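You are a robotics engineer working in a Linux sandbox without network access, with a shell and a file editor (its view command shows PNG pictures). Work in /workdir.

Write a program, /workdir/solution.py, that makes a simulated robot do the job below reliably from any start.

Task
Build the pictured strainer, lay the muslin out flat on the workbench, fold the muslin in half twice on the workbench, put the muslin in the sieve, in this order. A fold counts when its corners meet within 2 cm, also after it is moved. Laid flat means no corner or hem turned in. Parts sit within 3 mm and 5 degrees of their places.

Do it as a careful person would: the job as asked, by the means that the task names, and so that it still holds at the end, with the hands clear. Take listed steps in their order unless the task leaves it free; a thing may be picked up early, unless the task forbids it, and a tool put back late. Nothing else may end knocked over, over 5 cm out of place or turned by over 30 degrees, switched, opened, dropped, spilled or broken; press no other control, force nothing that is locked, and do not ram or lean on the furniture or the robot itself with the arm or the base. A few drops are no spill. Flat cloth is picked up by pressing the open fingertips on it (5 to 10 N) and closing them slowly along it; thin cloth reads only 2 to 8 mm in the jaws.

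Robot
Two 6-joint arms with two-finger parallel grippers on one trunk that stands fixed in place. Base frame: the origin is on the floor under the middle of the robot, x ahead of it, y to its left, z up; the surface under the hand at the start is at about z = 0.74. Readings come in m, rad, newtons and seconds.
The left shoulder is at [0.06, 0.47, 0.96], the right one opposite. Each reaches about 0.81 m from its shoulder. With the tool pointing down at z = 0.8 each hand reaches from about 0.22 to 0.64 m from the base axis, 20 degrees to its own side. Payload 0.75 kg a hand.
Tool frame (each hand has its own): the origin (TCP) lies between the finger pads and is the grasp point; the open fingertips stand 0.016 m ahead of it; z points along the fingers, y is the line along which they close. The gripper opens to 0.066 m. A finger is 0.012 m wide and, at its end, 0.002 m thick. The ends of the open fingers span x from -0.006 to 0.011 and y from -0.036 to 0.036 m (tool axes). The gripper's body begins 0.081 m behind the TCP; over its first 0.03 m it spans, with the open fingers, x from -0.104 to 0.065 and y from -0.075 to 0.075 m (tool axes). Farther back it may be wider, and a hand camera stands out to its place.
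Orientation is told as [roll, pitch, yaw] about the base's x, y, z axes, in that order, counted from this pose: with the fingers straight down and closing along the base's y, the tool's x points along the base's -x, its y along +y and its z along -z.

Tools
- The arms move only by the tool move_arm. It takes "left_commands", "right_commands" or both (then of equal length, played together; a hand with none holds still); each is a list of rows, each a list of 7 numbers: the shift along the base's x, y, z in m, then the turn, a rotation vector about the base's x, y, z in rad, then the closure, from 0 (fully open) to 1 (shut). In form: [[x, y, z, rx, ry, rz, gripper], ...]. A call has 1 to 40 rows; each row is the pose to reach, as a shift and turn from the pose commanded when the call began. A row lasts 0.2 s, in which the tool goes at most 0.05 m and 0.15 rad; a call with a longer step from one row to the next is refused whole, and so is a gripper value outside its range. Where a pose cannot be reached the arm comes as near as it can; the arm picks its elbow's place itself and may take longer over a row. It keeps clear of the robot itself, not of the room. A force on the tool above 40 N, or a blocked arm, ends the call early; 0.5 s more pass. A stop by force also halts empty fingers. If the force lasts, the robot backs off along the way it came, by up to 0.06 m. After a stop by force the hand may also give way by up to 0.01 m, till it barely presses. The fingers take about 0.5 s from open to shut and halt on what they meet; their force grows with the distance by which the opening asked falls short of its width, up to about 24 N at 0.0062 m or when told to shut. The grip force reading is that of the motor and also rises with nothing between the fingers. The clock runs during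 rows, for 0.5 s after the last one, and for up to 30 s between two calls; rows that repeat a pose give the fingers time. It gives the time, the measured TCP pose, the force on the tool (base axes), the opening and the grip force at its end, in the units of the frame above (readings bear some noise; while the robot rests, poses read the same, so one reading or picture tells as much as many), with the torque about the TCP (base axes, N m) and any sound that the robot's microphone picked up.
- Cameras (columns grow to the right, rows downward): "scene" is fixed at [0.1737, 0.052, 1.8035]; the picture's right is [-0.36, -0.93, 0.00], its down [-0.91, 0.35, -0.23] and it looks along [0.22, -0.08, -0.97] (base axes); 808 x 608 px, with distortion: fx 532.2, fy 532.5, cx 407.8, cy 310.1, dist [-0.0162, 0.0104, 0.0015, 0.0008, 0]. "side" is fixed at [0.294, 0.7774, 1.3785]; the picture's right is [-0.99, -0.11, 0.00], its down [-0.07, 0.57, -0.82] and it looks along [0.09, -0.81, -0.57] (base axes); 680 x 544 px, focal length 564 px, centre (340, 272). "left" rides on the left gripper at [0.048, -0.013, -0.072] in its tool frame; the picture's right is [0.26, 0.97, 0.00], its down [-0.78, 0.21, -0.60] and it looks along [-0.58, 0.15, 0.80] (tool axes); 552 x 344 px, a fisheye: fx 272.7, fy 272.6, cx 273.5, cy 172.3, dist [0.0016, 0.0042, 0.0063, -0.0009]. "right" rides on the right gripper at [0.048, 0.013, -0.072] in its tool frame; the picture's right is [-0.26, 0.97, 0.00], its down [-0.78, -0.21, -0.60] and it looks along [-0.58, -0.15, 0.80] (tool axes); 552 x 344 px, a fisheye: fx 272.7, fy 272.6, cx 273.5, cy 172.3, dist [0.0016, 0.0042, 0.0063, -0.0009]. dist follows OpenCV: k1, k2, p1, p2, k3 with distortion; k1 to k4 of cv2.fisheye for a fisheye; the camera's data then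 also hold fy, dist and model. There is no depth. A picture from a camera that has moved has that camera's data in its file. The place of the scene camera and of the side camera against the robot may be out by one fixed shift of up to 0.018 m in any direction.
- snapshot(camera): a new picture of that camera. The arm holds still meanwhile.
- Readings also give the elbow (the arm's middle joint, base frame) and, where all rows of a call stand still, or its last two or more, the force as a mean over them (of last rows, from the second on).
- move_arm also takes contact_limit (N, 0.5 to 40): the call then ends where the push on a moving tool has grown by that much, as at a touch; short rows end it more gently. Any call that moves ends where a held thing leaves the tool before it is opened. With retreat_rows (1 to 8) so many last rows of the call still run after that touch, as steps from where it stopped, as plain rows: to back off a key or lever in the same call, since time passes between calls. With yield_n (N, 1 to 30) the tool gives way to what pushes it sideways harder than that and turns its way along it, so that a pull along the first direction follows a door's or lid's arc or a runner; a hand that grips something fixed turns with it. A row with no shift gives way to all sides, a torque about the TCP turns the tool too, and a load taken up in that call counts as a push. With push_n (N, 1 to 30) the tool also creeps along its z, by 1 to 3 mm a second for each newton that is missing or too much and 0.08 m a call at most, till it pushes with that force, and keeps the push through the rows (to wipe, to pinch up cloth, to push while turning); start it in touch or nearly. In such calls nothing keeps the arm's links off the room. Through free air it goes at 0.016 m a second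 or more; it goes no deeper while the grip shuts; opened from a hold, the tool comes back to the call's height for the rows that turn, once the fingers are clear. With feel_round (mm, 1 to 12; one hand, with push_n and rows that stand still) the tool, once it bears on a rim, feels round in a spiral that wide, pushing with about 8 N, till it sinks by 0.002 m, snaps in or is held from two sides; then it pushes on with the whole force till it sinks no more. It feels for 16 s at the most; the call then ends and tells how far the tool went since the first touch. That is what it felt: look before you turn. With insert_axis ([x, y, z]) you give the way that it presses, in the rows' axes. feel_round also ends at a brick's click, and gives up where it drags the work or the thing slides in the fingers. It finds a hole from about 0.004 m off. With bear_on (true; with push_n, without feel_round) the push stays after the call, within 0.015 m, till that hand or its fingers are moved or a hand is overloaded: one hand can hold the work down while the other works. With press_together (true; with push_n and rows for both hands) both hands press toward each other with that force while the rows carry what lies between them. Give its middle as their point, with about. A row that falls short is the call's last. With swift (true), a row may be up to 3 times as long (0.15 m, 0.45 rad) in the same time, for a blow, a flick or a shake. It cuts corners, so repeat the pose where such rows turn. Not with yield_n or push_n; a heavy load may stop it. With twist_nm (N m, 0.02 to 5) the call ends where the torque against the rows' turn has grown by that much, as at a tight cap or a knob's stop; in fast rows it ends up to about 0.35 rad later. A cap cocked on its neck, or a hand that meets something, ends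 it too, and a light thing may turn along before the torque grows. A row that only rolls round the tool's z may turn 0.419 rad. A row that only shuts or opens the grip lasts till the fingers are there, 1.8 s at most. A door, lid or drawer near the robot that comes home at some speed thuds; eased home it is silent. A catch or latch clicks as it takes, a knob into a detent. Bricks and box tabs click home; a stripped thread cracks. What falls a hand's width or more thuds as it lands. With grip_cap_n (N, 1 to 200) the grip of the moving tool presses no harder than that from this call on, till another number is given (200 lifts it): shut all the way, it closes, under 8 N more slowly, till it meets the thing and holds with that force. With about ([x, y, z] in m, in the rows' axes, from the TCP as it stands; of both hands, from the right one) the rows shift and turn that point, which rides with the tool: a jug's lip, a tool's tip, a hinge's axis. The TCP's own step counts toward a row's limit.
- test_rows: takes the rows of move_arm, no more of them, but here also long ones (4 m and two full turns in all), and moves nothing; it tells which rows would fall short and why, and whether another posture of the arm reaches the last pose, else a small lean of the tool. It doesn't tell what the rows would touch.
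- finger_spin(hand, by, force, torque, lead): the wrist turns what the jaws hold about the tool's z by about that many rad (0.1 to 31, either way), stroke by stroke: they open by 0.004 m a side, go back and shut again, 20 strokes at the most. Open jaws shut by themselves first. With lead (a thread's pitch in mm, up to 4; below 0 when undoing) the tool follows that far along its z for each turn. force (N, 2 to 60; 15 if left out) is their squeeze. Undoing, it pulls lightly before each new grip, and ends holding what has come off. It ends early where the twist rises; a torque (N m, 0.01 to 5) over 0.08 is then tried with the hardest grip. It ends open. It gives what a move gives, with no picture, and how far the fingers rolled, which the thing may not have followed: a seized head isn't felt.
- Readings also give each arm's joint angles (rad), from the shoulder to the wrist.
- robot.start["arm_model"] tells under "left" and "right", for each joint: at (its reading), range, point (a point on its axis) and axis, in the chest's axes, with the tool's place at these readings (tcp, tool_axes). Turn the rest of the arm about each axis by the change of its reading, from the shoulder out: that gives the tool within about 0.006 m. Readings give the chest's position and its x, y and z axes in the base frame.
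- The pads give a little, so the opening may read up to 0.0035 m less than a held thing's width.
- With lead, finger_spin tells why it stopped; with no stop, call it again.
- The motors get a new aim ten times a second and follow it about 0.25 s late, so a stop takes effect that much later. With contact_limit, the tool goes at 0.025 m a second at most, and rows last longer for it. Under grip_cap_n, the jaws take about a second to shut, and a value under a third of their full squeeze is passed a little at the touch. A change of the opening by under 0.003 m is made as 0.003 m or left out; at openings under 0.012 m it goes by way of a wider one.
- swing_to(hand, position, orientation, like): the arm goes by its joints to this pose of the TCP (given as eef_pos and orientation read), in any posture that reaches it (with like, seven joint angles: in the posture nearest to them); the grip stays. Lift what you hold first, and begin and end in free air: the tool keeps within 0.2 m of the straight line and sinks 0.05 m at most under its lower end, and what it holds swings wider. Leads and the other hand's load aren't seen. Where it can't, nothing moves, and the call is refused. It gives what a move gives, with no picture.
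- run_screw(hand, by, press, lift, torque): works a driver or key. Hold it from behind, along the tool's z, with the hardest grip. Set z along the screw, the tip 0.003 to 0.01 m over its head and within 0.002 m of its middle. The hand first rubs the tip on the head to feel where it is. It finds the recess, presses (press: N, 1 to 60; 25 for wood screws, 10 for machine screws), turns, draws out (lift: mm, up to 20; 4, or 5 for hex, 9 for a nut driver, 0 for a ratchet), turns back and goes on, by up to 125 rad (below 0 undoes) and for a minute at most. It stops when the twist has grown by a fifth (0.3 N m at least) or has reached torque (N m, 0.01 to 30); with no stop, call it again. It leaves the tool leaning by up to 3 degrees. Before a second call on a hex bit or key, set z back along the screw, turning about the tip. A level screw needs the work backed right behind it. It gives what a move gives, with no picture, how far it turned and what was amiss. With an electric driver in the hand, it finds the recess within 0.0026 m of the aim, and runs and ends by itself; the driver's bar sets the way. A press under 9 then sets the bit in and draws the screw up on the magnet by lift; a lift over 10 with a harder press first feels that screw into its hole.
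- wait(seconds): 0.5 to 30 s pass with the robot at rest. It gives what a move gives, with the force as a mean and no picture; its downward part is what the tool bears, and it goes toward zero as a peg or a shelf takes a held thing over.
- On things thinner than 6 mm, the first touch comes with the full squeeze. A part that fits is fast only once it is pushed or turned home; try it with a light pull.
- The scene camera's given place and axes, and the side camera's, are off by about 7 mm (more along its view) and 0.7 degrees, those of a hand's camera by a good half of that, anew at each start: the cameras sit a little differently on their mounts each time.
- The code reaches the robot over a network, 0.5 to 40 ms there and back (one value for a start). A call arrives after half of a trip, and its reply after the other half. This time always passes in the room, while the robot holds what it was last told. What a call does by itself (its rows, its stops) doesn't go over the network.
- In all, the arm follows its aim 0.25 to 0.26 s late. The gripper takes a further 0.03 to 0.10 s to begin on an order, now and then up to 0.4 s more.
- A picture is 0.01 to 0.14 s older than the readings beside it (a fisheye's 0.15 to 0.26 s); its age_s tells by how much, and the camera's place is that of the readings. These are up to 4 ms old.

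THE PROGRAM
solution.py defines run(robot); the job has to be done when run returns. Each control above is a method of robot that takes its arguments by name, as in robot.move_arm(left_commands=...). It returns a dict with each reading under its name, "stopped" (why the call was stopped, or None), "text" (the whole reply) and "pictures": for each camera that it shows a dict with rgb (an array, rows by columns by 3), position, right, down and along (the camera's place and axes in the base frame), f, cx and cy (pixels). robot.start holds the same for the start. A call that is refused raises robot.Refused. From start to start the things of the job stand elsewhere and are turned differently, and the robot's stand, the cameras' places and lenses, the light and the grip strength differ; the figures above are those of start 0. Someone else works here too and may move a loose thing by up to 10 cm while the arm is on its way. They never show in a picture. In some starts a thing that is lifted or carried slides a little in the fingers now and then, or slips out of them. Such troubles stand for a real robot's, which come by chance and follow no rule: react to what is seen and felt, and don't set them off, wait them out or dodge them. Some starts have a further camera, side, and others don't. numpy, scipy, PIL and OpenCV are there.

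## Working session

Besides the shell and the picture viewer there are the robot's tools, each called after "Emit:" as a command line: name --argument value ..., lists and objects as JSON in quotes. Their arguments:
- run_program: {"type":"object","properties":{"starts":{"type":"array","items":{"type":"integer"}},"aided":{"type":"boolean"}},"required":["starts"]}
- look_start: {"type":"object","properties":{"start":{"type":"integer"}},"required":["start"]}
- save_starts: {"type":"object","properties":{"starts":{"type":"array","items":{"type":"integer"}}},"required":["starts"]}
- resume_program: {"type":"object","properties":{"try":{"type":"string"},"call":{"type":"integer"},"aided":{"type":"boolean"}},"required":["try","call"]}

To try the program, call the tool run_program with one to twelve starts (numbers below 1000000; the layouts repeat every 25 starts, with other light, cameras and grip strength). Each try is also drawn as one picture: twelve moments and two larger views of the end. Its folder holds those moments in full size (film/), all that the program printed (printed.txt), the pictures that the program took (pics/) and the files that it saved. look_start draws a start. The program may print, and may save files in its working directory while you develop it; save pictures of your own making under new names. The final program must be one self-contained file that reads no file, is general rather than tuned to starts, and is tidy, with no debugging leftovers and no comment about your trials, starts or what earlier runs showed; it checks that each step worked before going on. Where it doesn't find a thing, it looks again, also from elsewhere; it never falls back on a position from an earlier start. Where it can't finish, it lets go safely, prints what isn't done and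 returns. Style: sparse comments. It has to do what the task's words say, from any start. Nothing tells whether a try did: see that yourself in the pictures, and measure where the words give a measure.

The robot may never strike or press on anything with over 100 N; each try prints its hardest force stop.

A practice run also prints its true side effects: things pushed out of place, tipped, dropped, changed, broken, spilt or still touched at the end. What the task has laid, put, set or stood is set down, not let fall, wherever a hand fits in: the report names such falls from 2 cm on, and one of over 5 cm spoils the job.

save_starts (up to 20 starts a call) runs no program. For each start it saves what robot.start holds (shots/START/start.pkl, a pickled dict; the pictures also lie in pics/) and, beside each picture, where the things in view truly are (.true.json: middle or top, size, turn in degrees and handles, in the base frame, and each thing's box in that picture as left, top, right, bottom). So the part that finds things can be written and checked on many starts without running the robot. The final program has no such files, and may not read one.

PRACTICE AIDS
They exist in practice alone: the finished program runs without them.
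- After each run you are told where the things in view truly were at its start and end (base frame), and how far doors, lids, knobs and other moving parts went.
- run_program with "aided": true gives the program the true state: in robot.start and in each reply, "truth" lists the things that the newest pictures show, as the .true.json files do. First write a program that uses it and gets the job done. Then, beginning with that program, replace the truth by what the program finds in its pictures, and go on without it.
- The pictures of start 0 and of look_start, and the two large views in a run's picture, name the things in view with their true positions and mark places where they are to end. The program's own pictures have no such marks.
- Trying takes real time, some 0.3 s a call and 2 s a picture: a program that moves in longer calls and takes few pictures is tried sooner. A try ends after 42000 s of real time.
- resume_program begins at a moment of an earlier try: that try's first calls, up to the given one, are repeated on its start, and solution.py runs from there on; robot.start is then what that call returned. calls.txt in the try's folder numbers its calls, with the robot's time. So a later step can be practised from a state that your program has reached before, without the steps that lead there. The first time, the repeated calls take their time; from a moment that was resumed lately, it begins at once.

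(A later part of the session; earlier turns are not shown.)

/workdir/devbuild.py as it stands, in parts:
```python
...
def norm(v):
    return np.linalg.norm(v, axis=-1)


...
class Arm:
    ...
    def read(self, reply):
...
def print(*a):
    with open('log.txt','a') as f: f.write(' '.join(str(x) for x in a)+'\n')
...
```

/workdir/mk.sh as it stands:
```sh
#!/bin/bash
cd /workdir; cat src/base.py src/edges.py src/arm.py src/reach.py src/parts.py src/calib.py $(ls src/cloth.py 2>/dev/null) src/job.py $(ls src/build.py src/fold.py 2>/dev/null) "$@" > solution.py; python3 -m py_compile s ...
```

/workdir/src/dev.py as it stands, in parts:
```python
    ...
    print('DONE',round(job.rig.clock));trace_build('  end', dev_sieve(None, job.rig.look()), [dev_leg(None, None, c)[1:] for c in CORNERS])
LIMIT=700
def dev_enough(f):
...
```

```bash
cd /workdir; tar xzkf bak_src.tgz 2>/dev/null; cat strip.py; cat smoke.py; du -sh runs/* | sort -h | tail -5; ls runs/083_start* -d; cp solution.py devbuild.py; python3 strip.py; wc solution.py; cp solution.py final_v3.py
cat > gaps.py <<'E'
import sys,numpy as np
for s,c in eval(sys.stdin.read()).items():
    c=np.array(c)*1000;d=c[:,None]-c
    print(s,'2D %.1f 3D %.1f'%(np.linalg.norm(d[...,:2],axis=-1).max(),np.linalg.norm(d,axis=-1).max()),'z',c[:,2].round())
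E
cat > c089.txt <<'E'
{214:[[0.442, 0.243, 0.904], [0.449, 0.234, 0.895], [0.434, 0.247, 0.888], [0.431, 0.25, 0.885]],
216:[[0.426, 0.272, 0.896], [0.424, 0.275, 0.884], [0.422, 0.273, 0.887], [0.423, 0.272, 0.891]],
217:[[0.419, 0.187, 0.884], [0.425, 0.187, 0.89], [0.421, 0.185, 0.886], [0.411, 0.182, 0.887]],
220:[[0.437, 0.257, 0.884], [0.434, 0.251, 0.889], [0.43, 0.256, 0.889], [0.425, 0.256, 0.888]],
221:[[0.398, 0.187, 0.884], [0.408, 0.176, 0.889], [0.398, 0.175, 0.891], [0.397, 0.186, 0.886]],
223:[[0.424, 0.213, 0.884], [0.428, 0.204, 0.895], [0.425, 0.207, 0.889], [0.419, 0.21, 0.889]],
202:[[0.475, 0.288, 0.893], [0.488, 0.287, 0.887], [0.473, 0.294, 0.884], [0.469, 0.281, 0.89]]}
E
python3 gaps.py < c089.txt
```

```text
"""strip.py [out]: the program without development code."""
import ast,re,sys
FILES='base edges arm reach parts calib cloth job build fold main'.split()
t=''.join(open(f'/workdir/src/{f}.py').read() for f in FILES)
def devcall(n):
    if not isinstance(n,ast.Call): return False
    f=n.func
    while isinstance(f,(ast.Attribute,ast.Call)): f=f.value if isinstance(f,ast.Attribute) else f.func
    return isinstance(f,ast.Name) and (f.id in('print','trace_build','side','failed','DEV') or f.id.startswith('dev_'))
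def dev(s):
    if isinstance(s,ast.Expr): return devcall(s.value)
    if isinstance(s,ast.Assign) and len(s.targets)==1:
        return ast.unparse(s.targets[0]) in('self.counts','self.view','self.angles') or ast.unparse(s.targets[0]).startswith('DEV')
    if isinstance(s,(ast.If,ast.For)): return not s.orelse and all(map(dev,s.body))
    return False
lines=t.split('\n');kill=set()
for n in ast.walk(ast.parse(t)):
    if isinstance(n,ast.stmt) and dev(n): kill|=set(range(n.lineno-1,n.end_lineno))
t='\n'.join(l for i,l in enumerate(lines) if i not in kill)
def edit(t,fn):
    while True:
        lines=t.split('\n');off=[0]
        for l in lines: off.append(off[-1]+len(l)+1)
        pos=lambda n:(off[n.lineno-1]+n.col_offset,off[n.end_lineno-1]+n.end_col_offset)
        for n in ast.walk(ast.parse(t)):
            r=fn(n,pos,t)
            if r: t=t[:r[0]]+r[2]+t[r[1]:];break
        else: return t
TAGGED={'look':1,'see':0,'close_up':2,'see_packet':1}
def istag(a): return isinstance(a,ast.Constant) and isinstance(a.value,str) or isinstance(a,ast.Name) and a.id=='tag'
def fn(n,pos,t):
    if isinstance(n,ast.Call):
        if isinstance(n.func,ast.Name) and n.func.id=='var': return *pos(n),t[slice(*pos(n.args[1]))]
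        if isinstance(n.func,ast.Attribute) and n.func.attr in TAGGED and any(map(istag,n.args)):
            args=[t[slice(*pos(a))] for a in n.args if not istag(a)]
            if args==['None']: args=[]
            return pos(n.func)[1],pos(n)[1],'('+', '.join(args)+')'
t=edit(t,fn)
t=re.sub(r", tag='\w*'",'',t).replace(' and dev_count()','').replace(' and dev_enough(self)','').replace('report(','print(')
t=re.sub(r'\n{4,}','\n\n\n',t).rstrip()+'\n'
out=sys.argv[1] if len(sys.argv)>1 else '/workdir/solution.py'
open(out,'w').write(t);compile(t,out,'exec')
tree=ast.parse(t);used={n.id for n in ast.walk(tree) if isinstance(n,ast.Name) and isinstance(n.ctx,ast.Load)}|{n.attr for n in ast.walk(tree) if isinstance(n,ast.Attribute) and isinstance(n.ctx,ast.Load)}
made={n.name for n in ast.walk(tree) if isinstance(n,(ast.FunctionDef,ast.ClassDef))}|{n.id for n in ast.walk(tree) if isinstance(n,ast.Name) and isinstance(n.ctx,ast.Store)}|{n.attr for n in ast.walk(tree) if isinstance(n,ast.Attribute) and isinstance(n.ctx,ast.Store)}|{(a.asname or a.name) for n in ast.walk(tree) if isinstance(n,(ast.Import,ast.ImportFrom)) for a in n.names}|{n.arg for n in ast.walk(tree) if isinstance(n,ast.arg)}|{n.name for n in ast.walk(tree) if isinstance(n,ast.ExceptHandler)}
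import builtins
print('lines',t.count('\n'),'unused',sorted(x for x in made-used if x and not x.startswith('_')))
print('undefined',sorted({n.id for n in ast.walk(tree) if isinstance(n,ast.Name)}-made-set(dir(builtins))))
print('long',sum(len(l)>160 for l in t.split('\n')))
# runs the cloth pipeline on recorded pictures (by tag) with mock kinematics, to catch exceptions
from flib import *
import random,traceback,collections
os.makedirs('/tmp/mock_start0',exist_ok=True);os.chdir('/tmp/mock_start0')
run=sys.argv[1];f=folder(run);pool=collections.defaultdict(list)
for r in sys.argv[1:]:
    for v in snaps(r,[':']): pool[v.cam,v.tag].append(v);pool[v.cam,None].append(v)
cnt=collections.Counter()
def look(self,arm=None,tag=''):
    cam=arm.name if arm else 'scene';tag=tag or sys._getframe(1).f_code.co_name;fr=sys._getframe(2)
    if tag=='folded' and fr.f_locals['size'][0]<.2: tag='fold2'
    L=pool[cam,tag] or pool[cam,{'folded':'strip'}.get(tag)] or pool[cam,None];v=L[cnt[cam,tag]%len(L)];cnt[cam,tag]+=1;LOG.append(1)
    if isinstance(v.truth,dict): v.truth=list(v.truth.values())
    note_truth(v.truth);return v
Rig.look=look;side=lambda *a:0;Rig.allows=lambda *a:True
OUT=[];print=lambda *a:OUT.append(' '.join(map(str,a)))
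import flib;flib.print=print;flib.side=side;flib.save_state=lambda *a:0
job=f.job;job.calibrate=job.park;flib.Job=lambda r:job;Builder.legs=Builder.sieve=lambda s:None
if os.environ.get('DO'):
    job.park();f.withdraw()
    try: exec(os.environ['DO'])
    except Exception: traceback.print_exc()
else: run_(job.rig.robot)
P(' '.join(o.split()[0] if not o.startswith(('FAIL','  SLIP')) and not os.environ.get('V') else '\n'+o[:300] for o in OUT))
140M	runs/078_start116
141M	runs/078_start104
143M	runs/078_start120
146M	runs/083_start130
152M	runs/077_start66
runs/083_start127
runs/083_start130
runs/083_start132
runs/083_start133
runs/083_start135
runs/083_start136
runs/083_start137
runs/083_start139
runs/083_start142
runs/083_start143
runs/083_start146
runs/083_start148
lines 2583 unused []
undefined []
long 0
  2583  17621 136040 solution.py
214 2D 24.1 3D 26.1 z [904. 895. 888. 885.]
216 2D 4.1 3D 12.5 z [896. 884. 887. 891.]
217 2D 14.9 3D 15.2 z [884. 890. 886. 887.]
220 2D 12.0 3D 12.7 z [884. 889. 889. 888.]
221 2D 14.9 3D 15.7 z [884. 889. 891. 886.]
223 2D 10.8 3D 14.8 z [884. 895. 889. 889.]
202 2D 19.9 3D 20.1 z [893. 887. 884. 890.]
```

```bash
cd /workdir; ls src_v20 | wc -l; du -sh runs; for r in runs/0[0-7]*; do find $r -name 'snap*.pkl' -delete; done; du -sh runs .
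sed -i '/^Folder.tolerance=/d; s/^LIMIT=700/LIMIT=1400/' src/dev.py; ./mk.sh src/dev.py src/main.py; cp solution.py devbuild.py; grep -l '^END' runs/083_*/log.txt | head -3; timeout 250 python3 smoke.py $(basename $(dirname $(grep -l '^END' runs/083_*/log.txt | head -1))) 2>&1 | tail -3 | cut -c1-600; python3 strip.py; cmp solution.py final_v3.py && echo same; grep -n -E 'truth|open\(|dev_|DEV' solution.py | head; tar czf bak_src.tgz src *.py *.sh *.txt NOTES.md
```

```text
0
5.4G	runs
1.7G	runs
151M	.
runs/083_start127/log.txt
runs/083_start133/log.txt
runs/083_start139/log.txt
built state spread pinch stretch hang state spread pinch stretch hang state spread pinch stretch hang state spread pinch state spread pinch stretch hang state spread pinch stretch hang state spread pinch stretch hang state spread pinch state spread pinch stretch hang state spread pinch stretch hang state spread pinch stretch hang state spread pinch state spread pinch stretch hang state spread pinch stretch hang state spread pinch stretch hang state spread pinch state spread pinch stretch hang state spread pinch stretch hang state spread pinch stretch hang state spread pinch state spread pinch 
FAIL Failure('time') [('run_', 2846), ('work', 2613), ('flatten', 2247), ('dev_state', 2733)] DONE
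lines 2583 unused []
undefined []
long 0
same
```

Emit:
run_program --starts '[224,225,226,227,228,229,230,231,232,233,234,235]'

```text
start 224: the program ran to its end; ended at 2129 s after 1284 calls; force stops 2, the hardest at 51 N; side effects: none; picture: runs/090_start224/film.png
truly, at the start (base frame, m): bamboo leg middle [0.334, 0.231, 0.81], turned 89.0 degrees; bamboo leg middle [0.333, 0.171, 0.81], turned 89.0 degrees; bamboo leg middle [0.332, 0.111, 0.81], turned 89.0 degrees; bamboo leg middle [0.331, 0.052, 0.81], turned 89.0 degrees; sieve middle [0.534, 0.339, 0.772], turned 12.0 degrees; muslin middle [0.368, -0.229, 0.759], its own corners [[0.454, -0.236, 0.759], [0.407, -0.161, 0.741], [0.295, -0.185, 0.742], [0.386, -0.335, 0.741]], 23% lying open; workbench top [0.596, -0.188, 0.74], turned 89.0 degrees; sieve top [0.534, 0.339, 0.772], turned -168.0 degrees; parts board middle [0.458, 0.199, 0.75], turned -91.0 degrees; drip stand middle [0.491, 0.079, 0.771], turned -91.0 degrees
truly, at the end (base frame, m): bamboo leg middle [0.634, 0.215, 0.816], turned 154.0 degrees; bamboo leg middle [0.448, 0.05, 0.816], turned 68.0 degrees; bamboo leg middle [0.458, 0.226, 0.816], turned 96.0 degrees; bamboo leg middle [0.624, 0.039, 0.816], turned 32.0 degrees; sieve middle [0.542, 0.132, 0.883], turned -3.0 degrees; muslin middle [0.544, 0.124, 0.89], its own corners [[0.492, 0.199, 0.89], [0.495, 0.189, 0.891], [0.492, 0.202, 0.884], [0.49, 0.2, 0.885]], 25% lying open; workbench top [0.596, -0.188, 0.74], turned 89.0 degrees; sieve top [0.542, 0.132, 0.883], turned 87.0 degrees; basket middle [0.37, -0.554, 0.765], turned -91.0 degrees; parts board middle [0.458, 0.2, 0.75], turned -91.0 degrees; steel platter middle [0.545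, -0.557, 0.752], turned -91.0 degrees; drip stand middle [0.541, 0.132, 0.771], turned -93.0 degrees; small balance middle [0.478, -0.771, 0.772], turned -91.0 degrees; yellow key middle [0.399, -0.82, 0.773], slid to -0.0 (shut 0.0, open 0.002)
truly, parts that move: yellow key slides from 0 (shut) to 2 (open) mm: -0 at the start, -0 to -0 on the way, -0 at the end

start 225: the program ran to its end; ended at 529 s after 413 calls; force stops 1, the hardest at 52 N; side effects: none; picture: runs/090_start225/film.png
truly, at the start (base frame, m): bamboo leg middle [0.314, 0.178, 0.81], turned 91.0 degrees; bamboo leg middle [0.315, 0.118, 0.81], turned 91.0 degrees; bamboo leg middle [0.317, 0.058, 0.81], turned 91.0 degrees; bamboo leg middle [0.318, -0.002, 0.81], turned 91.0 degrees; sieve middle [0.529, 0.282, 0.772], turned -100.0 degrees; muslin middle [0.435, -0.242, 0.758], its own corners [[0.53, -0.269, 0.742], [0.497, -0.192, 0.741], [0.368, -0.155, 0.742], [0.414, -0.341, 0.741]], 26% lying open; workbench top [0.593, -0.23, 0.74], turned 91.0 degrees; sieve top [0.529, 0.282, 0.772], turned 80.0 degrees; parts board middle [0.44, 0.151, 0.75], turned -89.0 degrees; drip stand middle [0.478, 0.032, 0.771], turned -89.0 degrees
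truly, at the end (base frame, m): bamboo leg middle [0.609, 0.181, 0.816], turned 151.0 degrees; bamboo leg middle [0.433, 0.175, 0.816], turned 98.0 degrees; bamboo leg middle [0.439, -0.001, 0.816], turned 79.0 degrees; bamboo leg middle [0.615, 0.005, 0.816], turned 70.0 degrees; sieve middle [0.524, 0.09, 0.883], turned -88.0 degrees; muslin middle [0.523, 0.084, 0.887], its own corners [[0.467, 0.158, 0.884], [0.492, 0.142, 0.897], [0.47, 0.155, 0.891], [0.468, 0.16, 0.886]], 26% lying open; workbench top [0.593, -0.23, 0.74], turned 91.0 degrees; sieve top [0.524, 0.09, 0.883], turned 92.0 degrees; basket middle [0.384, -0.605, 0.765], turned -89.0 degrees; parts board middle [0.44, 0.151, 0.75], turned -89.0 degrees; steel platter middle [0.559, -0.601, 0.752], turned -89.0 degrees; drip stand middle [0.524, 0.09, 0.771], turned -88.0 degrees; small balance middle [0.501, -0.817, 0.772], turned -89.0 degrees; yellow key middle [0.425, -0.869, 0.773], slid to -0.0 (shut 0.0, open 0.002)
truly, parts that move: yellow key slides from 0 (shut) to 2 (open) mm: -0 at the start, -0 to -0 on the way, -0 at the end

start 226: the program ran to its end; ended at 2507 s after 1445 calls; force stops 7, the hardest at 60 N; side effects: none; picture: runs/090_start226/film.png
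truly, at the start (base frame, m): bamboo leg middle [0.395, 0.148, 0.81], turned 85.0 degrees; bamboo leg middle [0.391, 0.088, 0.81], turned 85.0 degrees; bamboo leg middle [0.386, 0.028, 0.81], turned 85.0 degrees; bamboo leg middle [0.381, -0.032, 0.81], turned 85.0 degrees; sieve middle [0.58, 0.251, 0.772], turned -92.0 degrees; muslin middle [0.426, -0.311, 0.761], its own corners [[0.517, -0.313, 0.748], [0.454, -0.26, 0.741], [0.347, -0.268, 0.742], [0.426, -0.421, 0.747]], 22% lying open; workbench top [0.63, -0.288, 0.74], turned 85.0 degrees; sieve top [0.58, 0.251, 0.772], turned 88.0 degrees; parts board middle [0.518, 0.108, 0.75], turned -95.0 degrees; drip stand middle [0.543, -0.015, 0.771], turned -95.0 degrees; basket middle [0.382, -0.639, 0.765], turned -95.0 degrees; steel platter middle [0.556, -0.653, 0.752], turned -95.0 degrees
truly, at the end (base frame, m): bamboo leg middle [0.697, 0.122, 0.816], turned 137.0 degrees; bamboo leg middle [0.521, 0.136, 0.816], turned 87.0 degrees; bamboo leg middle [0.506, -0.039, 0.816], turned 75.0 degrees; bamboo leg middle [0.682, -0.054, 0.816], turned 65.0 degrees; sieve middle [0.601, 0.04, 0.883], turned -95.0 degrees; muslin middle [0.344, -0.171, 0.757], its own corners [[0.308, -0.126, 0.743], [0.297, -0.201, 0.741], [0.307, -0.132, 0.741], [0.301, -0.148, 0.743]], 16% lying open; workbench top [0.63, -0.288, 0.74], turned 85.0 degrees; sieve top [0.601, 0.04, 0.883], turned 85.0 degrees; basket middle [0.382, -0.639, 0.765], turned -95.0 degrees
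truly, parts that move: yellow key slides from 0 (shut) to 2 (open) mm: -0 at the start, -0 to -0 on the way, -0 at the end
Not done: putting it in the sieve (the muslin keeps coming undone).

start 227: the program ran to its end; ended at 1374 s after 832 calls; force stops 0; side effects: none; picture: runs/090_start227/film.png
truly, at the start (base frame, m): bamboo leg middle [0.392, 0.387, 0.81], turned 87.0 degrees; bamboo leg middle [0.389, 0.327, 0.81], turned 87.0 degrees; bamboo leg middle [0.385, 0.267, 0.81], turned 87.0 degrees; bamboo leg middle [0.382, 0.207, 0.81], turned 87.0 degrees; sieve middle [0.557, 0.467, 0.772], turned -93.0 degrees; muslin middle [0.46, -0.065, 0.761], its own corners [[0.55, -0.058, 0.748], [0.495, -0.015, 0.741], [0.384, -0.01, 0.741], [0.458, -0.168, 0.741]], 22% lying open; workbench top [0.637, -0.043, 0.74], turned 87.0 degrees; sieve top [0.557, 0.467, 0.772], turned 87.0 degrees; drip stand middle [0.543, 0.228, 0.771], turned -93.0 degrees; parts board middle [0.515, 0.35, 0.75], turned -93.0 degrees
truly, at the end (base frame, m): bamboo leg middle [0.623, 0.138, 0.816], turned 127.0 degrees; bamboo leg middle [0.635, 0.313, 0.816], turned 107.0 degrees; bamboo leg middle [0.448, 0.15, 0.816], turned 79.0 degrees; bamboo leg middle [0.46, 0.326, 0.816], turned 61.0 degrees; sieve middle [0.542, 0.232, 0.883], turned -94.0 degrees; muslin middle [0.546, 0.241, 0.887], its own corners [[0.478, 0.293, 0.894], [0.485, 0.286, 0.885], [0.472, 0.294, 0.887], [0.475, 0.292, 0.895]], 26% lying open; workbench top [0.637, -0.043, 0.74], turned 87.0 degrees; sieve top [0.542, 0.232, 0.883], turned 86.0 degrees; basket middle [0.397, -0.4, 0.765], turned -93.0 degrees; parts board middle [0.515, 0.35, 0.75], turned -93.0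 degrees; steel platter middle [0.572, -0.41, 0.752], turned -93.0 degrees; drip stand middle [0.541, 0.232, 0.771], turned -94.0 degrees; small balance middle [0.496, -0.621, 0.772], turned -93.0 degrees; yellow key middle [0.416, -0.666, 0.773], slid to -0.0 (shut 0.0, open 0.002)
truly, parts that move: yellow key slides from 0 (shut) to 2 (open) mm: -0 at the start, -0 to -0 on the way, -0 at the end

start 228: the program ran to its end; ended at 2611 s after 1483 calls; force stops 0; side effects: none; picture: runs/090_start228/film.png
truly, at the start (base frame, m): bamboo leg middle [0.389, 0.159, 0.81], turned 90.0 degrees; bamboo leg middle [0.389, 0.099, 0.81], turned 90.0 degrees; bamboo leg middle [0.39, 0.039, 0.81], turned 90.0 degrees; bamboo leg middle [0.39, -0.021, 0.81], turned 90.0 degrees; sieve middle [0.617, 0.281, 0.772], turned -86.0 degrees; muslin middle [0.439, -0.291, 0.76], its own corners [[0.523, -0.286, 0.746], [0.464, -0.236, 0.741], [0.362, -0.235, 0.741], [0.435, -0.39, 0.741]], 22% lying open; workbench top [0.66, -0.255, 0.74], turned 90.0 degrees; sieve top [0.617, 0.281, 0.772], turned 94.0 degrees; parts board middle [0.514, 0.13, 0.75], turned -90.0 degrees; drip stand middle [0.55, 0.01, 0.771], turned -90.0 degrees; basket middle [0.442, -0.626, 0.765], turned -90.0 degrees; steel platter middle [0.617, -0.625, 0.752], turned -90.0 degrees
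truly, at the end (base frame, m): bamboo leg middle [0.695, 0.141, 0.816], turned 139.0 degrees; bamboo leg middle [0.52, 0.151, 0.816], turned 92.0 degrees; bamboo leg middle [0.51, -0.025, 0.816], turned 75.0 degrees; bamboo leg middle [0.686, -0.035, 0.816], turned 102.0 degrees; sieve middle [0.603, 0.058, 0.883], turned -93.0 degrees; muslin middle [0.369, -0.181, 0.755], its own corners [[0.486, -0.256, 0.744], [0.306, -0.171, 0.72], [0.346, -0.18, 0.741], [0.371, -0.163, 0.741]], 25% lying open; workbench top [0.66, -0.255, 0.74], turned 90.0 degrees; sieve top [0.603, 0.058, 0.883], turned 87.0 degrees; basket middle [0.442, -0.626, 0.765], turned -90.0 degrees; folded yellow t-shirt middle [0.521, 0.581, 0.769], turned -89.0 degrees
truly, parts that move: yellow key slides from 0 (shut) to 2 (open) mm: -0 at the start, -0 to -0 on the way, -0 at the end
Not done: putting it in the sieve (the muslin keeps coming undone).

start 229: the program ran to its end; ended at 825 s after 503 calls; force stops 0; side effects: none; picture: runs/090_start229/film.png
truly, at the start (base frame, m): bamboo leg middle [0.324, 0.265, 0.81], turned 93.0 degrees; bamboo leg middle [0.327, 0.205, 0.81], turned 93.0 degrees; bamboo leg middle [0.33, 0.145, 0.81], turned 93.0 degrees; bamboo leg middle [0.333, 0.086, 0.81], turned 93.0 degrees; sieve middle [0.48, 0.363, 0.772], turned -87.0 degrees; muslin middle [0.525, -0.177, 0.761], its own corners [[0.617, -0.199, 0.753], [0.577, -0.119, 0.74], [0.462, -0.1, 0.741], [0.528, -0.247, 0.741]], 23% lying open; workbench top [0.613, -0.136, 0.74], turned 93.0 degrees; sieve top [0.48, 0.363, 0.772], turned 93.0 degrees; drip stand middle [0.491, 0.123, 0.771], turned -87.0 degrees; parts board middle [0.451, 0.241, 0.75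], turned -87.0 degrees
truly, at the end (base frame, m): bamboo leg middle [0.58, 0.042, 0.816], turned 151.0 degrees; bamboo leg middle [0.57, 0.217, 0.816], turned 100.0 degrees; bamboo leg middle [0.394, 0.207, 0.816], turned 103.0 degrees; bamboo leg middle [0.405, 0.032, 0.816], turned 86.0 degrees; sieve middle [0.488, 0.124, 0.883], turned -87.0 degrees; muslin middle [0.486, 0.129, 0.888], its own corners [[0.417, 0.184, 0.892], [0.422, 0.187, 0.892], [0.417, 0.189, 0.884], [0.414, 0.188, 0.889]], 26% lying open; workbench top [0.613, -0.136, 0.74], turned 93.0 degrees; sieve top [0.488, 0.124, 0.883], turned 93.0 degrees; basket middle [0.412, -0.516, 0.765], turned -87.0 degrees; parts board middle [0.45, 0.242, 0.75], turned -87.0 degrees; steel platter middle [0.587, -0.508, 0.752], turned -87.0 degrees; drip stand middle [0.487, 0.125, 0.771], turned -87.0 degrees; small balance middle [0.534, -0.726, 0.772], turned -87.0 degrees; yellow key middle [0.459, -0.779, 0.773], slid to -0.0 (shut 0.0, open 0.002)
truly, parts that move: yellow key slides from 0 (shut) to 2 (open) mm: -0 at the start, -0 to -0 on the way, -0 at the end

start 230: the program ran to its end; ended at 1231 s after 861 calls; force stops 5, the hardest at 48 N; side effects: none; picture: runs/090_start230/film.png
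truly, at the start (base frame, m): bamboo leg middle [0.338, 0.324, 0.81], turned 89.0 degrees; bamboo leg middle [0.336, 0.264, 0.81], turned 89.0 degrees; bamboo leg middle [0.335, 0.204, 0.81], turned 89.0 degrees; bamboo leg middle [0.334, 0.144, 0.81], turned 89.0 degrees; sieve middle [0.551, 0.4, 0.772], turned 178.0 degrees; muslin middle [0.461, -0.12, 0.76], its own corners [[0.552, -0.113, 0.741], [0.5, -0.052, 0.741], [0.399, -0.062, 0.741], [0.477, -0.2, 0.741]], 21% lying open; workbench top [0.599, -0.096, 0.74], turned 89.0 degrees; sieve top [0.551, 0.4, 0.772], turned -2.0 degrees; drip stand middle [0.495, 0.171, 0.771], turned -91.0 degrees; parts board middle [0.462, 0.292, 0.75], turned -91.0 degrees
truly, at the end (base frame, m): bamboo leg middle [0.581, 0.083, 0.816], turned 136.0 degrees; bamboo leg middle [0.409, 0.263, 0.816], turned 97.0 degrees; bamboo leg middle [0.405, 0.087, 0.816], turned 85.0 degrees; bamboo leg middle [0.585, 0.259, 0.816], turned 116.0 degrees; sieve middle [0.495, 0.172, 0.883], turned 179.0 degrees; muslin middle [0.499, 0.183, 0.889], its own corners [[0.429, 0.25, 0.886], [0.431, 0.246, 0.887], [0.434, 0.241, 0.899], [0.451, 0.224, 0.9]], 24% lying open; workbench top [0.599, -0.096, 0.74], turned 89.0 degrees; sieve top [0.495, 0.172, 0.883], turned 89.0 degrees; basket middle [0.374, -0.462, 0.765], turned -91.0 degrees; parts board middle [0.462, 0.292, 0.75], turned -91.0 degrees; steel platter middle [0.549, -0.465, 0.752], turned -91.0 degrees; drip stand middle [0.495, 0.173, 0.771], turned -91.0 degrees; small balance middle [0.482, -0.679, 0.772], turned -91.0 degrees; yellow key middle [0.403, -0.727, 0.773], slid to -0.0 (shut 0.0, open 0.002)
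truly, parts that move: yellow key slides from 0 (shut) to 2 (open) mm: -0 at the start, -0 to -0 on the way, -0 at the end

start 231: the program ran to its end; ended at 2547 s after 1547 calls; force stops 0; side effects: none; picture: runs/090_start231/film.png
truly, at the start (base frame, m): bamboo leg middle [0.317, 0.139, 0.81], turned 94.0 degrees; bamboo leg middle [0.321, 0.079, 0.81], turned 94.0 degrees; bamboo leg middle [0.325, 0.02, 0.81], turned 94.0 degrees; bamboo leg middle [0.328, -0.04, 0.81], turned 94.0 degrees; sieve middle [0.471, 0.239, 0.772], turned -86.0 degrees; muslin middle [0.464, -0.278, 0.761], its own corners [[0.551, -0.231, 0.747], [0.47, -0.208, 0.741], [0.379, -0.236, 0.746], [0.506, -0.35, 0.741]], 20% lying open; workbench top [0.612, -0.258, 0.74], turned 94.0 degrees; sieve top [0.471, 0.239, 0.772], turned 94.0 degrees; parts board middle [0.444, 0.117, 0.75], turned -86.0 degrees; drip stand middle [0.486, 0.0, 0.771], turned -86.0 degrees; basket middle [0.417, -0.641, 0.765], turned -86.0 degrees; steel platter middle [0.591, -0.63, 0.752], turned -86.0 degrees; leaflet middle [0.773, -0.098, 0.873], turned -96.0 degrees
truly, at the end (base frame, m): bamboo leg middle [0.613, 0.145, 0.816], turned 158.0 degrees; bamboo leg middle [0.438, 0.13, 0.816], turned 102.0 degrees; bamboo leg middle [0.452, -0.045, 0.816], turned 82.0 degrees; bamboo leg middle [0.628, -0.031, 0.816], turned 73.0 degrees; sieve middle [0.533, 0.049, 0.883], turned -85.0 degrees; muslin middle [0.402, -0.315, 0.744], its own corners [[0.314, -0.311, 0.755], [0.314, -0.292, 0.741], [0.308, -0.301, 0.746], [0.311, -0.303, 0.746]], 26% lying open; workbench top [0.612, -0.258, 0.74], turned 94.0 degrees; sieve top [0.533, 0.049, 0.883], turned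 95.0 degrees; folded yellow t-shirt middle [0.424, 0.568, 0.769], turned -85.0 degrees; basket middle [0.417, -0.641, 0.765], turned -86.0 degrees; folded yellow t-shirt middle [0.44, 0.574, 0.749], turned -88.0 degrees
truly, parts that move: yellow key slides from 0 (shut) to 2 (open) mm: -0 at the start, -0 to -0 on the way, -0 at the end
Not done: putting it in the sieve (the muslin keeps coming undone).

start 232: the program ran to its end; ended at 1075 s after 646 calls; force stops 2, the hardest at 47 N; side effects: none; picture: runs/090_start232/film.png
truly, at the start (base frame, m): bamboo leg middle [0.333, 0.177, 0.81], turned 92.0 degrees; bamboo leg middle [0.335, 0.117, 0.81], turned 92.0 degrees; bamboo leg middle [0.338, 0.057, 0.81], turned 92.0 degrees; bamboo leg middle [0.341, -0.003, 0.81], turned 92.0 degrees; sieve middle [0.527, 0.3, 0.772], turned -179.0 degrees; muslin middle [0.421, -0.257, 0.759], its own corners [[0.503, -0.301, 0.753], [0.475, -0.23, 0.741], [0.354, -0.194, 0.743], [0.378, -0.354, 0.741]], 24% lying open; workbench top [0.62, -0.226, 0.74], turned 92.0 degrees; sieve top [0.527, 0.3, 0.772], turned 1.0 degrees; parts board middle [0.459, 0.152, 0.75], turned -88.0 degrees; drip stand middle [0.499, 0.034, 0.771], turned -88.0 degrees; leaflet middle [0.831, 0.053, 0.873], turned -89.0 degrees
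truly, at the end (base frame, m): bamboo leg middle [0.632, 0.176, 0.816], turned 156.0 degrees; bamboo leg middle [0.456, 0.17, 0.816], turned 101.0 degrees; bamboo leg middle [0.461, -0.006, 0.816], turned 80.0 degrees; bamboo leg middle [0.637, 0.0, 0.816], turned 39.0 degrees; sieve middle [0.546, 0.085, 0.883], turned -178.0 degrees; muslin middle [0.554, 0.094, 0.89], its own corners [[0.491, 0.156, 0.896], [0.489, 0.158, 0.891], [0.488, 0.157, 0.884], [0.497, 0.142, 0.897]], 26% lying open; workbench top [0.62, -0.226, 0.74], turned 92.0 degrees; sieve top [0.546, 0.085, 0.883], turned 92.0 degrees; basket middle [0.417, -0.605, 0.765], turned -88.0 degrees; parts board middle [0.459, 0.152, 0.75], turned -88.0 degrees; steel platter middle [0.592, -0.598, 0.752], turned -88.0 degrees; drip stand middle [0.546, 0.085, 0.771], turned -88.0 degrees; small balance middle [0.538, -0.815, 0.772], turned -88.0 degrees; yellow key middle [0.462, -0.869, 0.773], slid to -0.0 (shut 0.0, open 0.002)
truly, parts that move: yellow key slides from 0 (shut) to 2 (open) mm: -0 at the start, -0 to -0 on the way, -0 at the end

start 233: the program ran to its end; ended at 2477 s after 1468 calls; force stops 3, the hardest at 64 N; side effects: none; picture: runs/090_start233/film.png
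truly, at the start (base frame, m): bamboo leg middle [0.353, 0.195, 0.81], turned 87.0 degrees; bamboo leg middle [0.35, 0.135, 0.81], turned 87.0 degrees; bamboo leg middle [0.347, 0.075, 0.81], turned 87.0 degrees; bamboo leg middle [0.344, 0.015, 0.81], turned 87.0 degrees; sieve middle [0.571, 0.295, 0.772], turned -1.0 degrees; muslin middle [0.395, -0.225, 0.758], its own corners [[0.486, -0.234, 0.744], [0.445, -0.159, 0.741], [0.325, -0.15, 0.741], [0.392, -0.32, 0.741]], 24% lying open; workbench top [0.6, -0.234, 0.74], turned 87.0 degrees; sieve top [0.571, 0.295, 0.772], turned 179.0 degrees; drip stand middle [0.505, 0.036, 0.771], turned -93.0 degrees; parts board middle [0.477, 0.158, 0.75], turned -93.0 degrees; basket middle [0.361, -0.592, 0.765], turned -93.0 degrees
truly, at the end (base frame, m): bamboo leg middle [0.654, 0.173, 0.816], turned 140.0 degrees; bamboo leg middle [0.478, 0.185, 0.816], turned 92.0 degrees; bamboo leg middle [0.466, 0.01, 0.816], turned 73.0 degrees; bamboo leg middle [0.641, -0.003, 0.816], turned 63.0 degrees; sieve middle [0.56, 0.091, 0.883], turned -4.0 degrees; muslin middle [0.323, -0.203, 0.75], its own corners [[0.398, -0.083, 0.753], [0.385, -0.119, 0.744], [0.323, -0.305, 0.741], [0.359, -0.305, 0.74]], 40% lying open; workbench top [0.6, -0.234, 0.74], turned 87.0 degrees; sieve top [0.56, 0.091, 0.883], turned 86.0 degrees; basket middle [0.361, -0.592, 0.765], turned -93.0 degrees; folded yellow t-shirt middle [0.51, 0.608, 0.769], turned -92.0 degrees
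truly, parts that move: yellow key slides from 0 (shut) to 2 (open) mm: -0 at the start, -0 to -0 on the way, -0 at the end
Not done: laying the muslin out flat, folding it in half twice, putting it in the sieve (the muslin does not lie flat).

start 234: the program ran to its end; ended at 2570 s after 1527 calls; force stops 11, the hardest at 58 N; side effects: none; picture: runs/090_start234/film.png
truly, at the start (base frame, m): bamboo leg middle [0.329, 0.134, 0.81], turned 85.0 degrees; bamboo leg middle [0.324, 0.074, 0.81], turned 85.0 degrees; bamboo leg middle [0.318, 0.014, 0.81], turned 85.0 degrees; bamboo leg middle [0.313, -0.046, 0.81], turned 85.0 degrees; sieve middle [0.579, 0.204, 0.772], turned -97.0 degrees; muslin middle [0.324, -0.351, 0.758], its own corners [[0.412, -0.332, 0.745], [0.351, -0.282, 0.741], [0.24, -0.344, 0.743], [0.33, -0.441, 0.74]], 21% lying open; workbench top [0.559, -0.304, 0.74], turned 85.0 degrees; sieve top [0.579, 0.204, 0.772], turned 83.0 degrees; parts board middle [0.451, 0.092, 0.75], turned -95.0 degrees; drip stand middle [0.475, -0.03, 0.771], turned -95.0 degrees; basket middle [0.307, -0.653, 0.765], turned -95.0 degrees
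truly, at the end (base frame, m): bamboo leg middle [0.614, 0.064, 0.816], turned 132.0 degrees; bamboo leg middle [0.442, 0.099, 0.816], turned 86.0 degrees; bamboo leg middle [0.407, -0.074, 0.816], turned 65.0 degrees; bamboo leg middle [0.579, -0.109, 0.816], turned 56.0 degrees; sieve middle [0.511, -0.004, 0.883], turned -101.0 degrees; muslin middle [0.284, -0.225, 0.756], its own corners [[0.305, -0.281, 0.741], [0.216, -0.162, 0.751], [0.206, -0.149, 0.742], [0.303, -0.24, 0.749]], 27% lying open; workbench top [0.559, -0.304, 0.74], turned 85.0 degrees; sieve top [0.511, -0.004, 0.883], turned 79.0 degrees; basket middle [0.307, -0.653, 0.765], turned -95.0 degrees; folded yellow t-shirt middle [0.501, 0.541, 0.769], turned -94.0 degrees; steel platter middle [0.481, -0.669, 0.752], turned -95.0 degrees; folded yellow t-shirt middle [0.519, 0.544, 0.749], turned -97.0 degrees
truly, parts that move: yellow key slides from 0 (shut) to 2 (open) mm: -0 at the start, -0 to -0 on the way, -0 at the end
Not done: putting it in the sieve (the muslin keeps coming undone).

start 235: the program ran to its end; ended at 520 s after 516 calls; force stops 0; side effects: none; picture: runs/090_start235/film.png
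truly, at the start (base frame, m): bamboo leg middle [0.309, 0.25, 0.81], turned 92.0 degrees; bamboo leg middle [0.311, 0.19, 0.81], turned 92.0 degrees; bamboo leg middle [0.313, 0.13, 0.81], turned 92.0 degrees; bamboo leg middle [0.315, 0.07, 0.81], turned 92.0 degrees; sieve middle [0.451, 0.341, 0.772], turned -172.0 degrees; muslin middle [0.468, -0.16, 0.757], its own corners [[0.566, -0.152, 0.741], [0.506, -0.091, 0.741], [0.41, -0.083, 0.742], [0.453, -0.269, 0.743]], 27% lying open; workbench top [0.592, -0.156, 0.74], turned 92.0 degrees; sieve top [0.451, 0.341, 0.772], turned 8.0 degrees; drip stand middle [0.474, 0.105, 0.771], turned -88.0 degrees; parts board middle [0.435, 0.224, 0.75], turned -88.0 degrees
truly, at the end (base frame, m): bamboo leg middle [0.562, 0.022, 0.816], turned 149.0 degrees; bamboo leg middle [0.556, 0.198, 0.816], turned 100.0 degrees; bamboo leg middle [0.38, 0.192, 0.816], turned 100.0 degrees; bamboo leg middle [0.386, 0.016, 0.816], turned 84.0 degrees; sieve middle [0.471, 0.108, 0.883], turned -178.0 degrees; muslin middle [0.359, -0.189, 0.744], its own corners [[0.267, -0.213, 0.756], [0.27, -0.187, 0.741], [0.284, -0.171, 0.741], [0.272, -0.208, 0.753]], 27% lying open; workbench top [0.592, -0.156, 0.74], turned 92.0 degrees; sieve top [0.471, 0.108, 0.883], turned 92.0 degrees; basket middle [0.387, -0.533, 0.765], turned -88.0 degrees; folded yellow t-shirt middle [0.427, 0.675, 0.769], turned -87.0 degrees; folded yellow t-shirt middle [0.444, 0.681, 0.749], turned -89.0 degrees
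truly, parts that move: yellow key slides from 0 (shut) to 2 (open) mm: -0 at the start, -0 to -0 on the way, -0 at the end
Not done: putting it in the sieve (there is no room to pick the folded muslin up).
```

```bash
cd /workdir; cat > c090.txt <<'E'
{224:[[0.492, 0.199, 0.89], [0.495, 0.189, 0.891], [0.492, 0.202, 0.884], [0.49, 0.2, 0.885]],
225:[[0.467, 0.158, 0.884], [0.492, 0.142, 0.897], [0.47, 0.155, 0.891], [0.468, 0.16, 0.886]],
227:[[0.478, 0.293, 0.894], [0.485, 0.286, 0.885], [0.472, 0.294, 0.887], [0.475, 0.292, 0.895]],
229:[[0.417, 0.184, 0.892], [0.422, 0.187, 0.892], [0.417, 0.189, 0.884], [0.414, 0.188, 0.889]],
230:[[0.429, 0.25, 0.886], [0.431, 0.246, 0.887], [0.434, 0.241, 0.899], [0.451, 0.224, 0.9]],
232:[[0.491, 0.156, 0.896], [0.489, 0.158, 0.891], [0.488, 0.157, 0.884], [0.497, 0.142, 0.897]]}
E
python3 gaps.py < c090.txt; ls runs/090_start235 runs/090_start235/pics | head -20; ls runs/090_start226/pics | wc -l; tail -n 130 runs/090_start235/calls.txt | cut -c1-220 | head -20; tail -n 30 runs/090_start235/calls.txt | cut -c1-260
```

```text
224 2D 13.3 3D 15.1 z [890. 891. 884. 885.]
225 2D 30.0 3D 32.4 z [884. 897. 891. 886.]
227 2D 15.3 3D 15.4 z [894. 885. 887. 895.]
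229 2D 8.1 3D 9.6 z [892. 892. 884. 889.]
230 2D 34.1 3D 36.8 z [886. 887. 899. 900.]
232 2D 17.9 3D 21.8 z [896. 891. 884. 897.]
runs/090_start235:
calls.txt
film
film.png
pics
printed.txt
solution.py

runs/090_start235/pics:
000_left.json
000_left.png
000_right.json
000_right.png
000_scene.json
000_scene.png
000_side.json
000_side.png
003_scene.json
003_scene.png
005_left.json
718
387 496.8 s test_rows
388 496.9 s test_rows
389 497.0 s test_rows
390 500.2 s test_rows
391 500.4 s test_rows
392 500.7 s test_rows
393 500.8 s test_rows
394 501.0 s test_rows
395 501.0 s test_rows
396 501.1 s test_rows
397 501.2 s test_rows
398 501.4 s test_rows
399 501.4 s test_rows
400 501.5 s test_rows
401 501.7 s test_rows
402 501.8 s test_rows
403 501.8 s test_rows
404 501.9 s test_rows
405 502.0 s test_rows
406 502.1 s test_rows
487 512.1 s test_rows
488 512.2 s test_rows
489 512.3 s test_rows
490 512.4 s test_rows
491 512.5 s test_rows
492 512.5 s test_rows
493 512.6 s test_rows
494 512.7 s test_rows
495 512.8 s test_rows
496 512.8 s test_rows
497 512.9 s test_rows
498 512.9 s test_rows
499 513.0 s test_rows
500 513.0 s test_rows
501 513.1 s test_rows
502 513.2 s test_rows
503 513.3 s test_rows
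504 513.3 s test_rows
505 513.4 s test_rows
506 513.5 s test_rows
507 513.6 s test_rows
508 513.6 s test_rows
509 513.8 s test_rows
510 513.9 s test_rows
511 514.0 s test_rows
512 514.2 s test_rows
513 514.4 s test_rows
514 514.5 s test_rows
515 517.1 s move_arm
516 520.0 s move_arm
```

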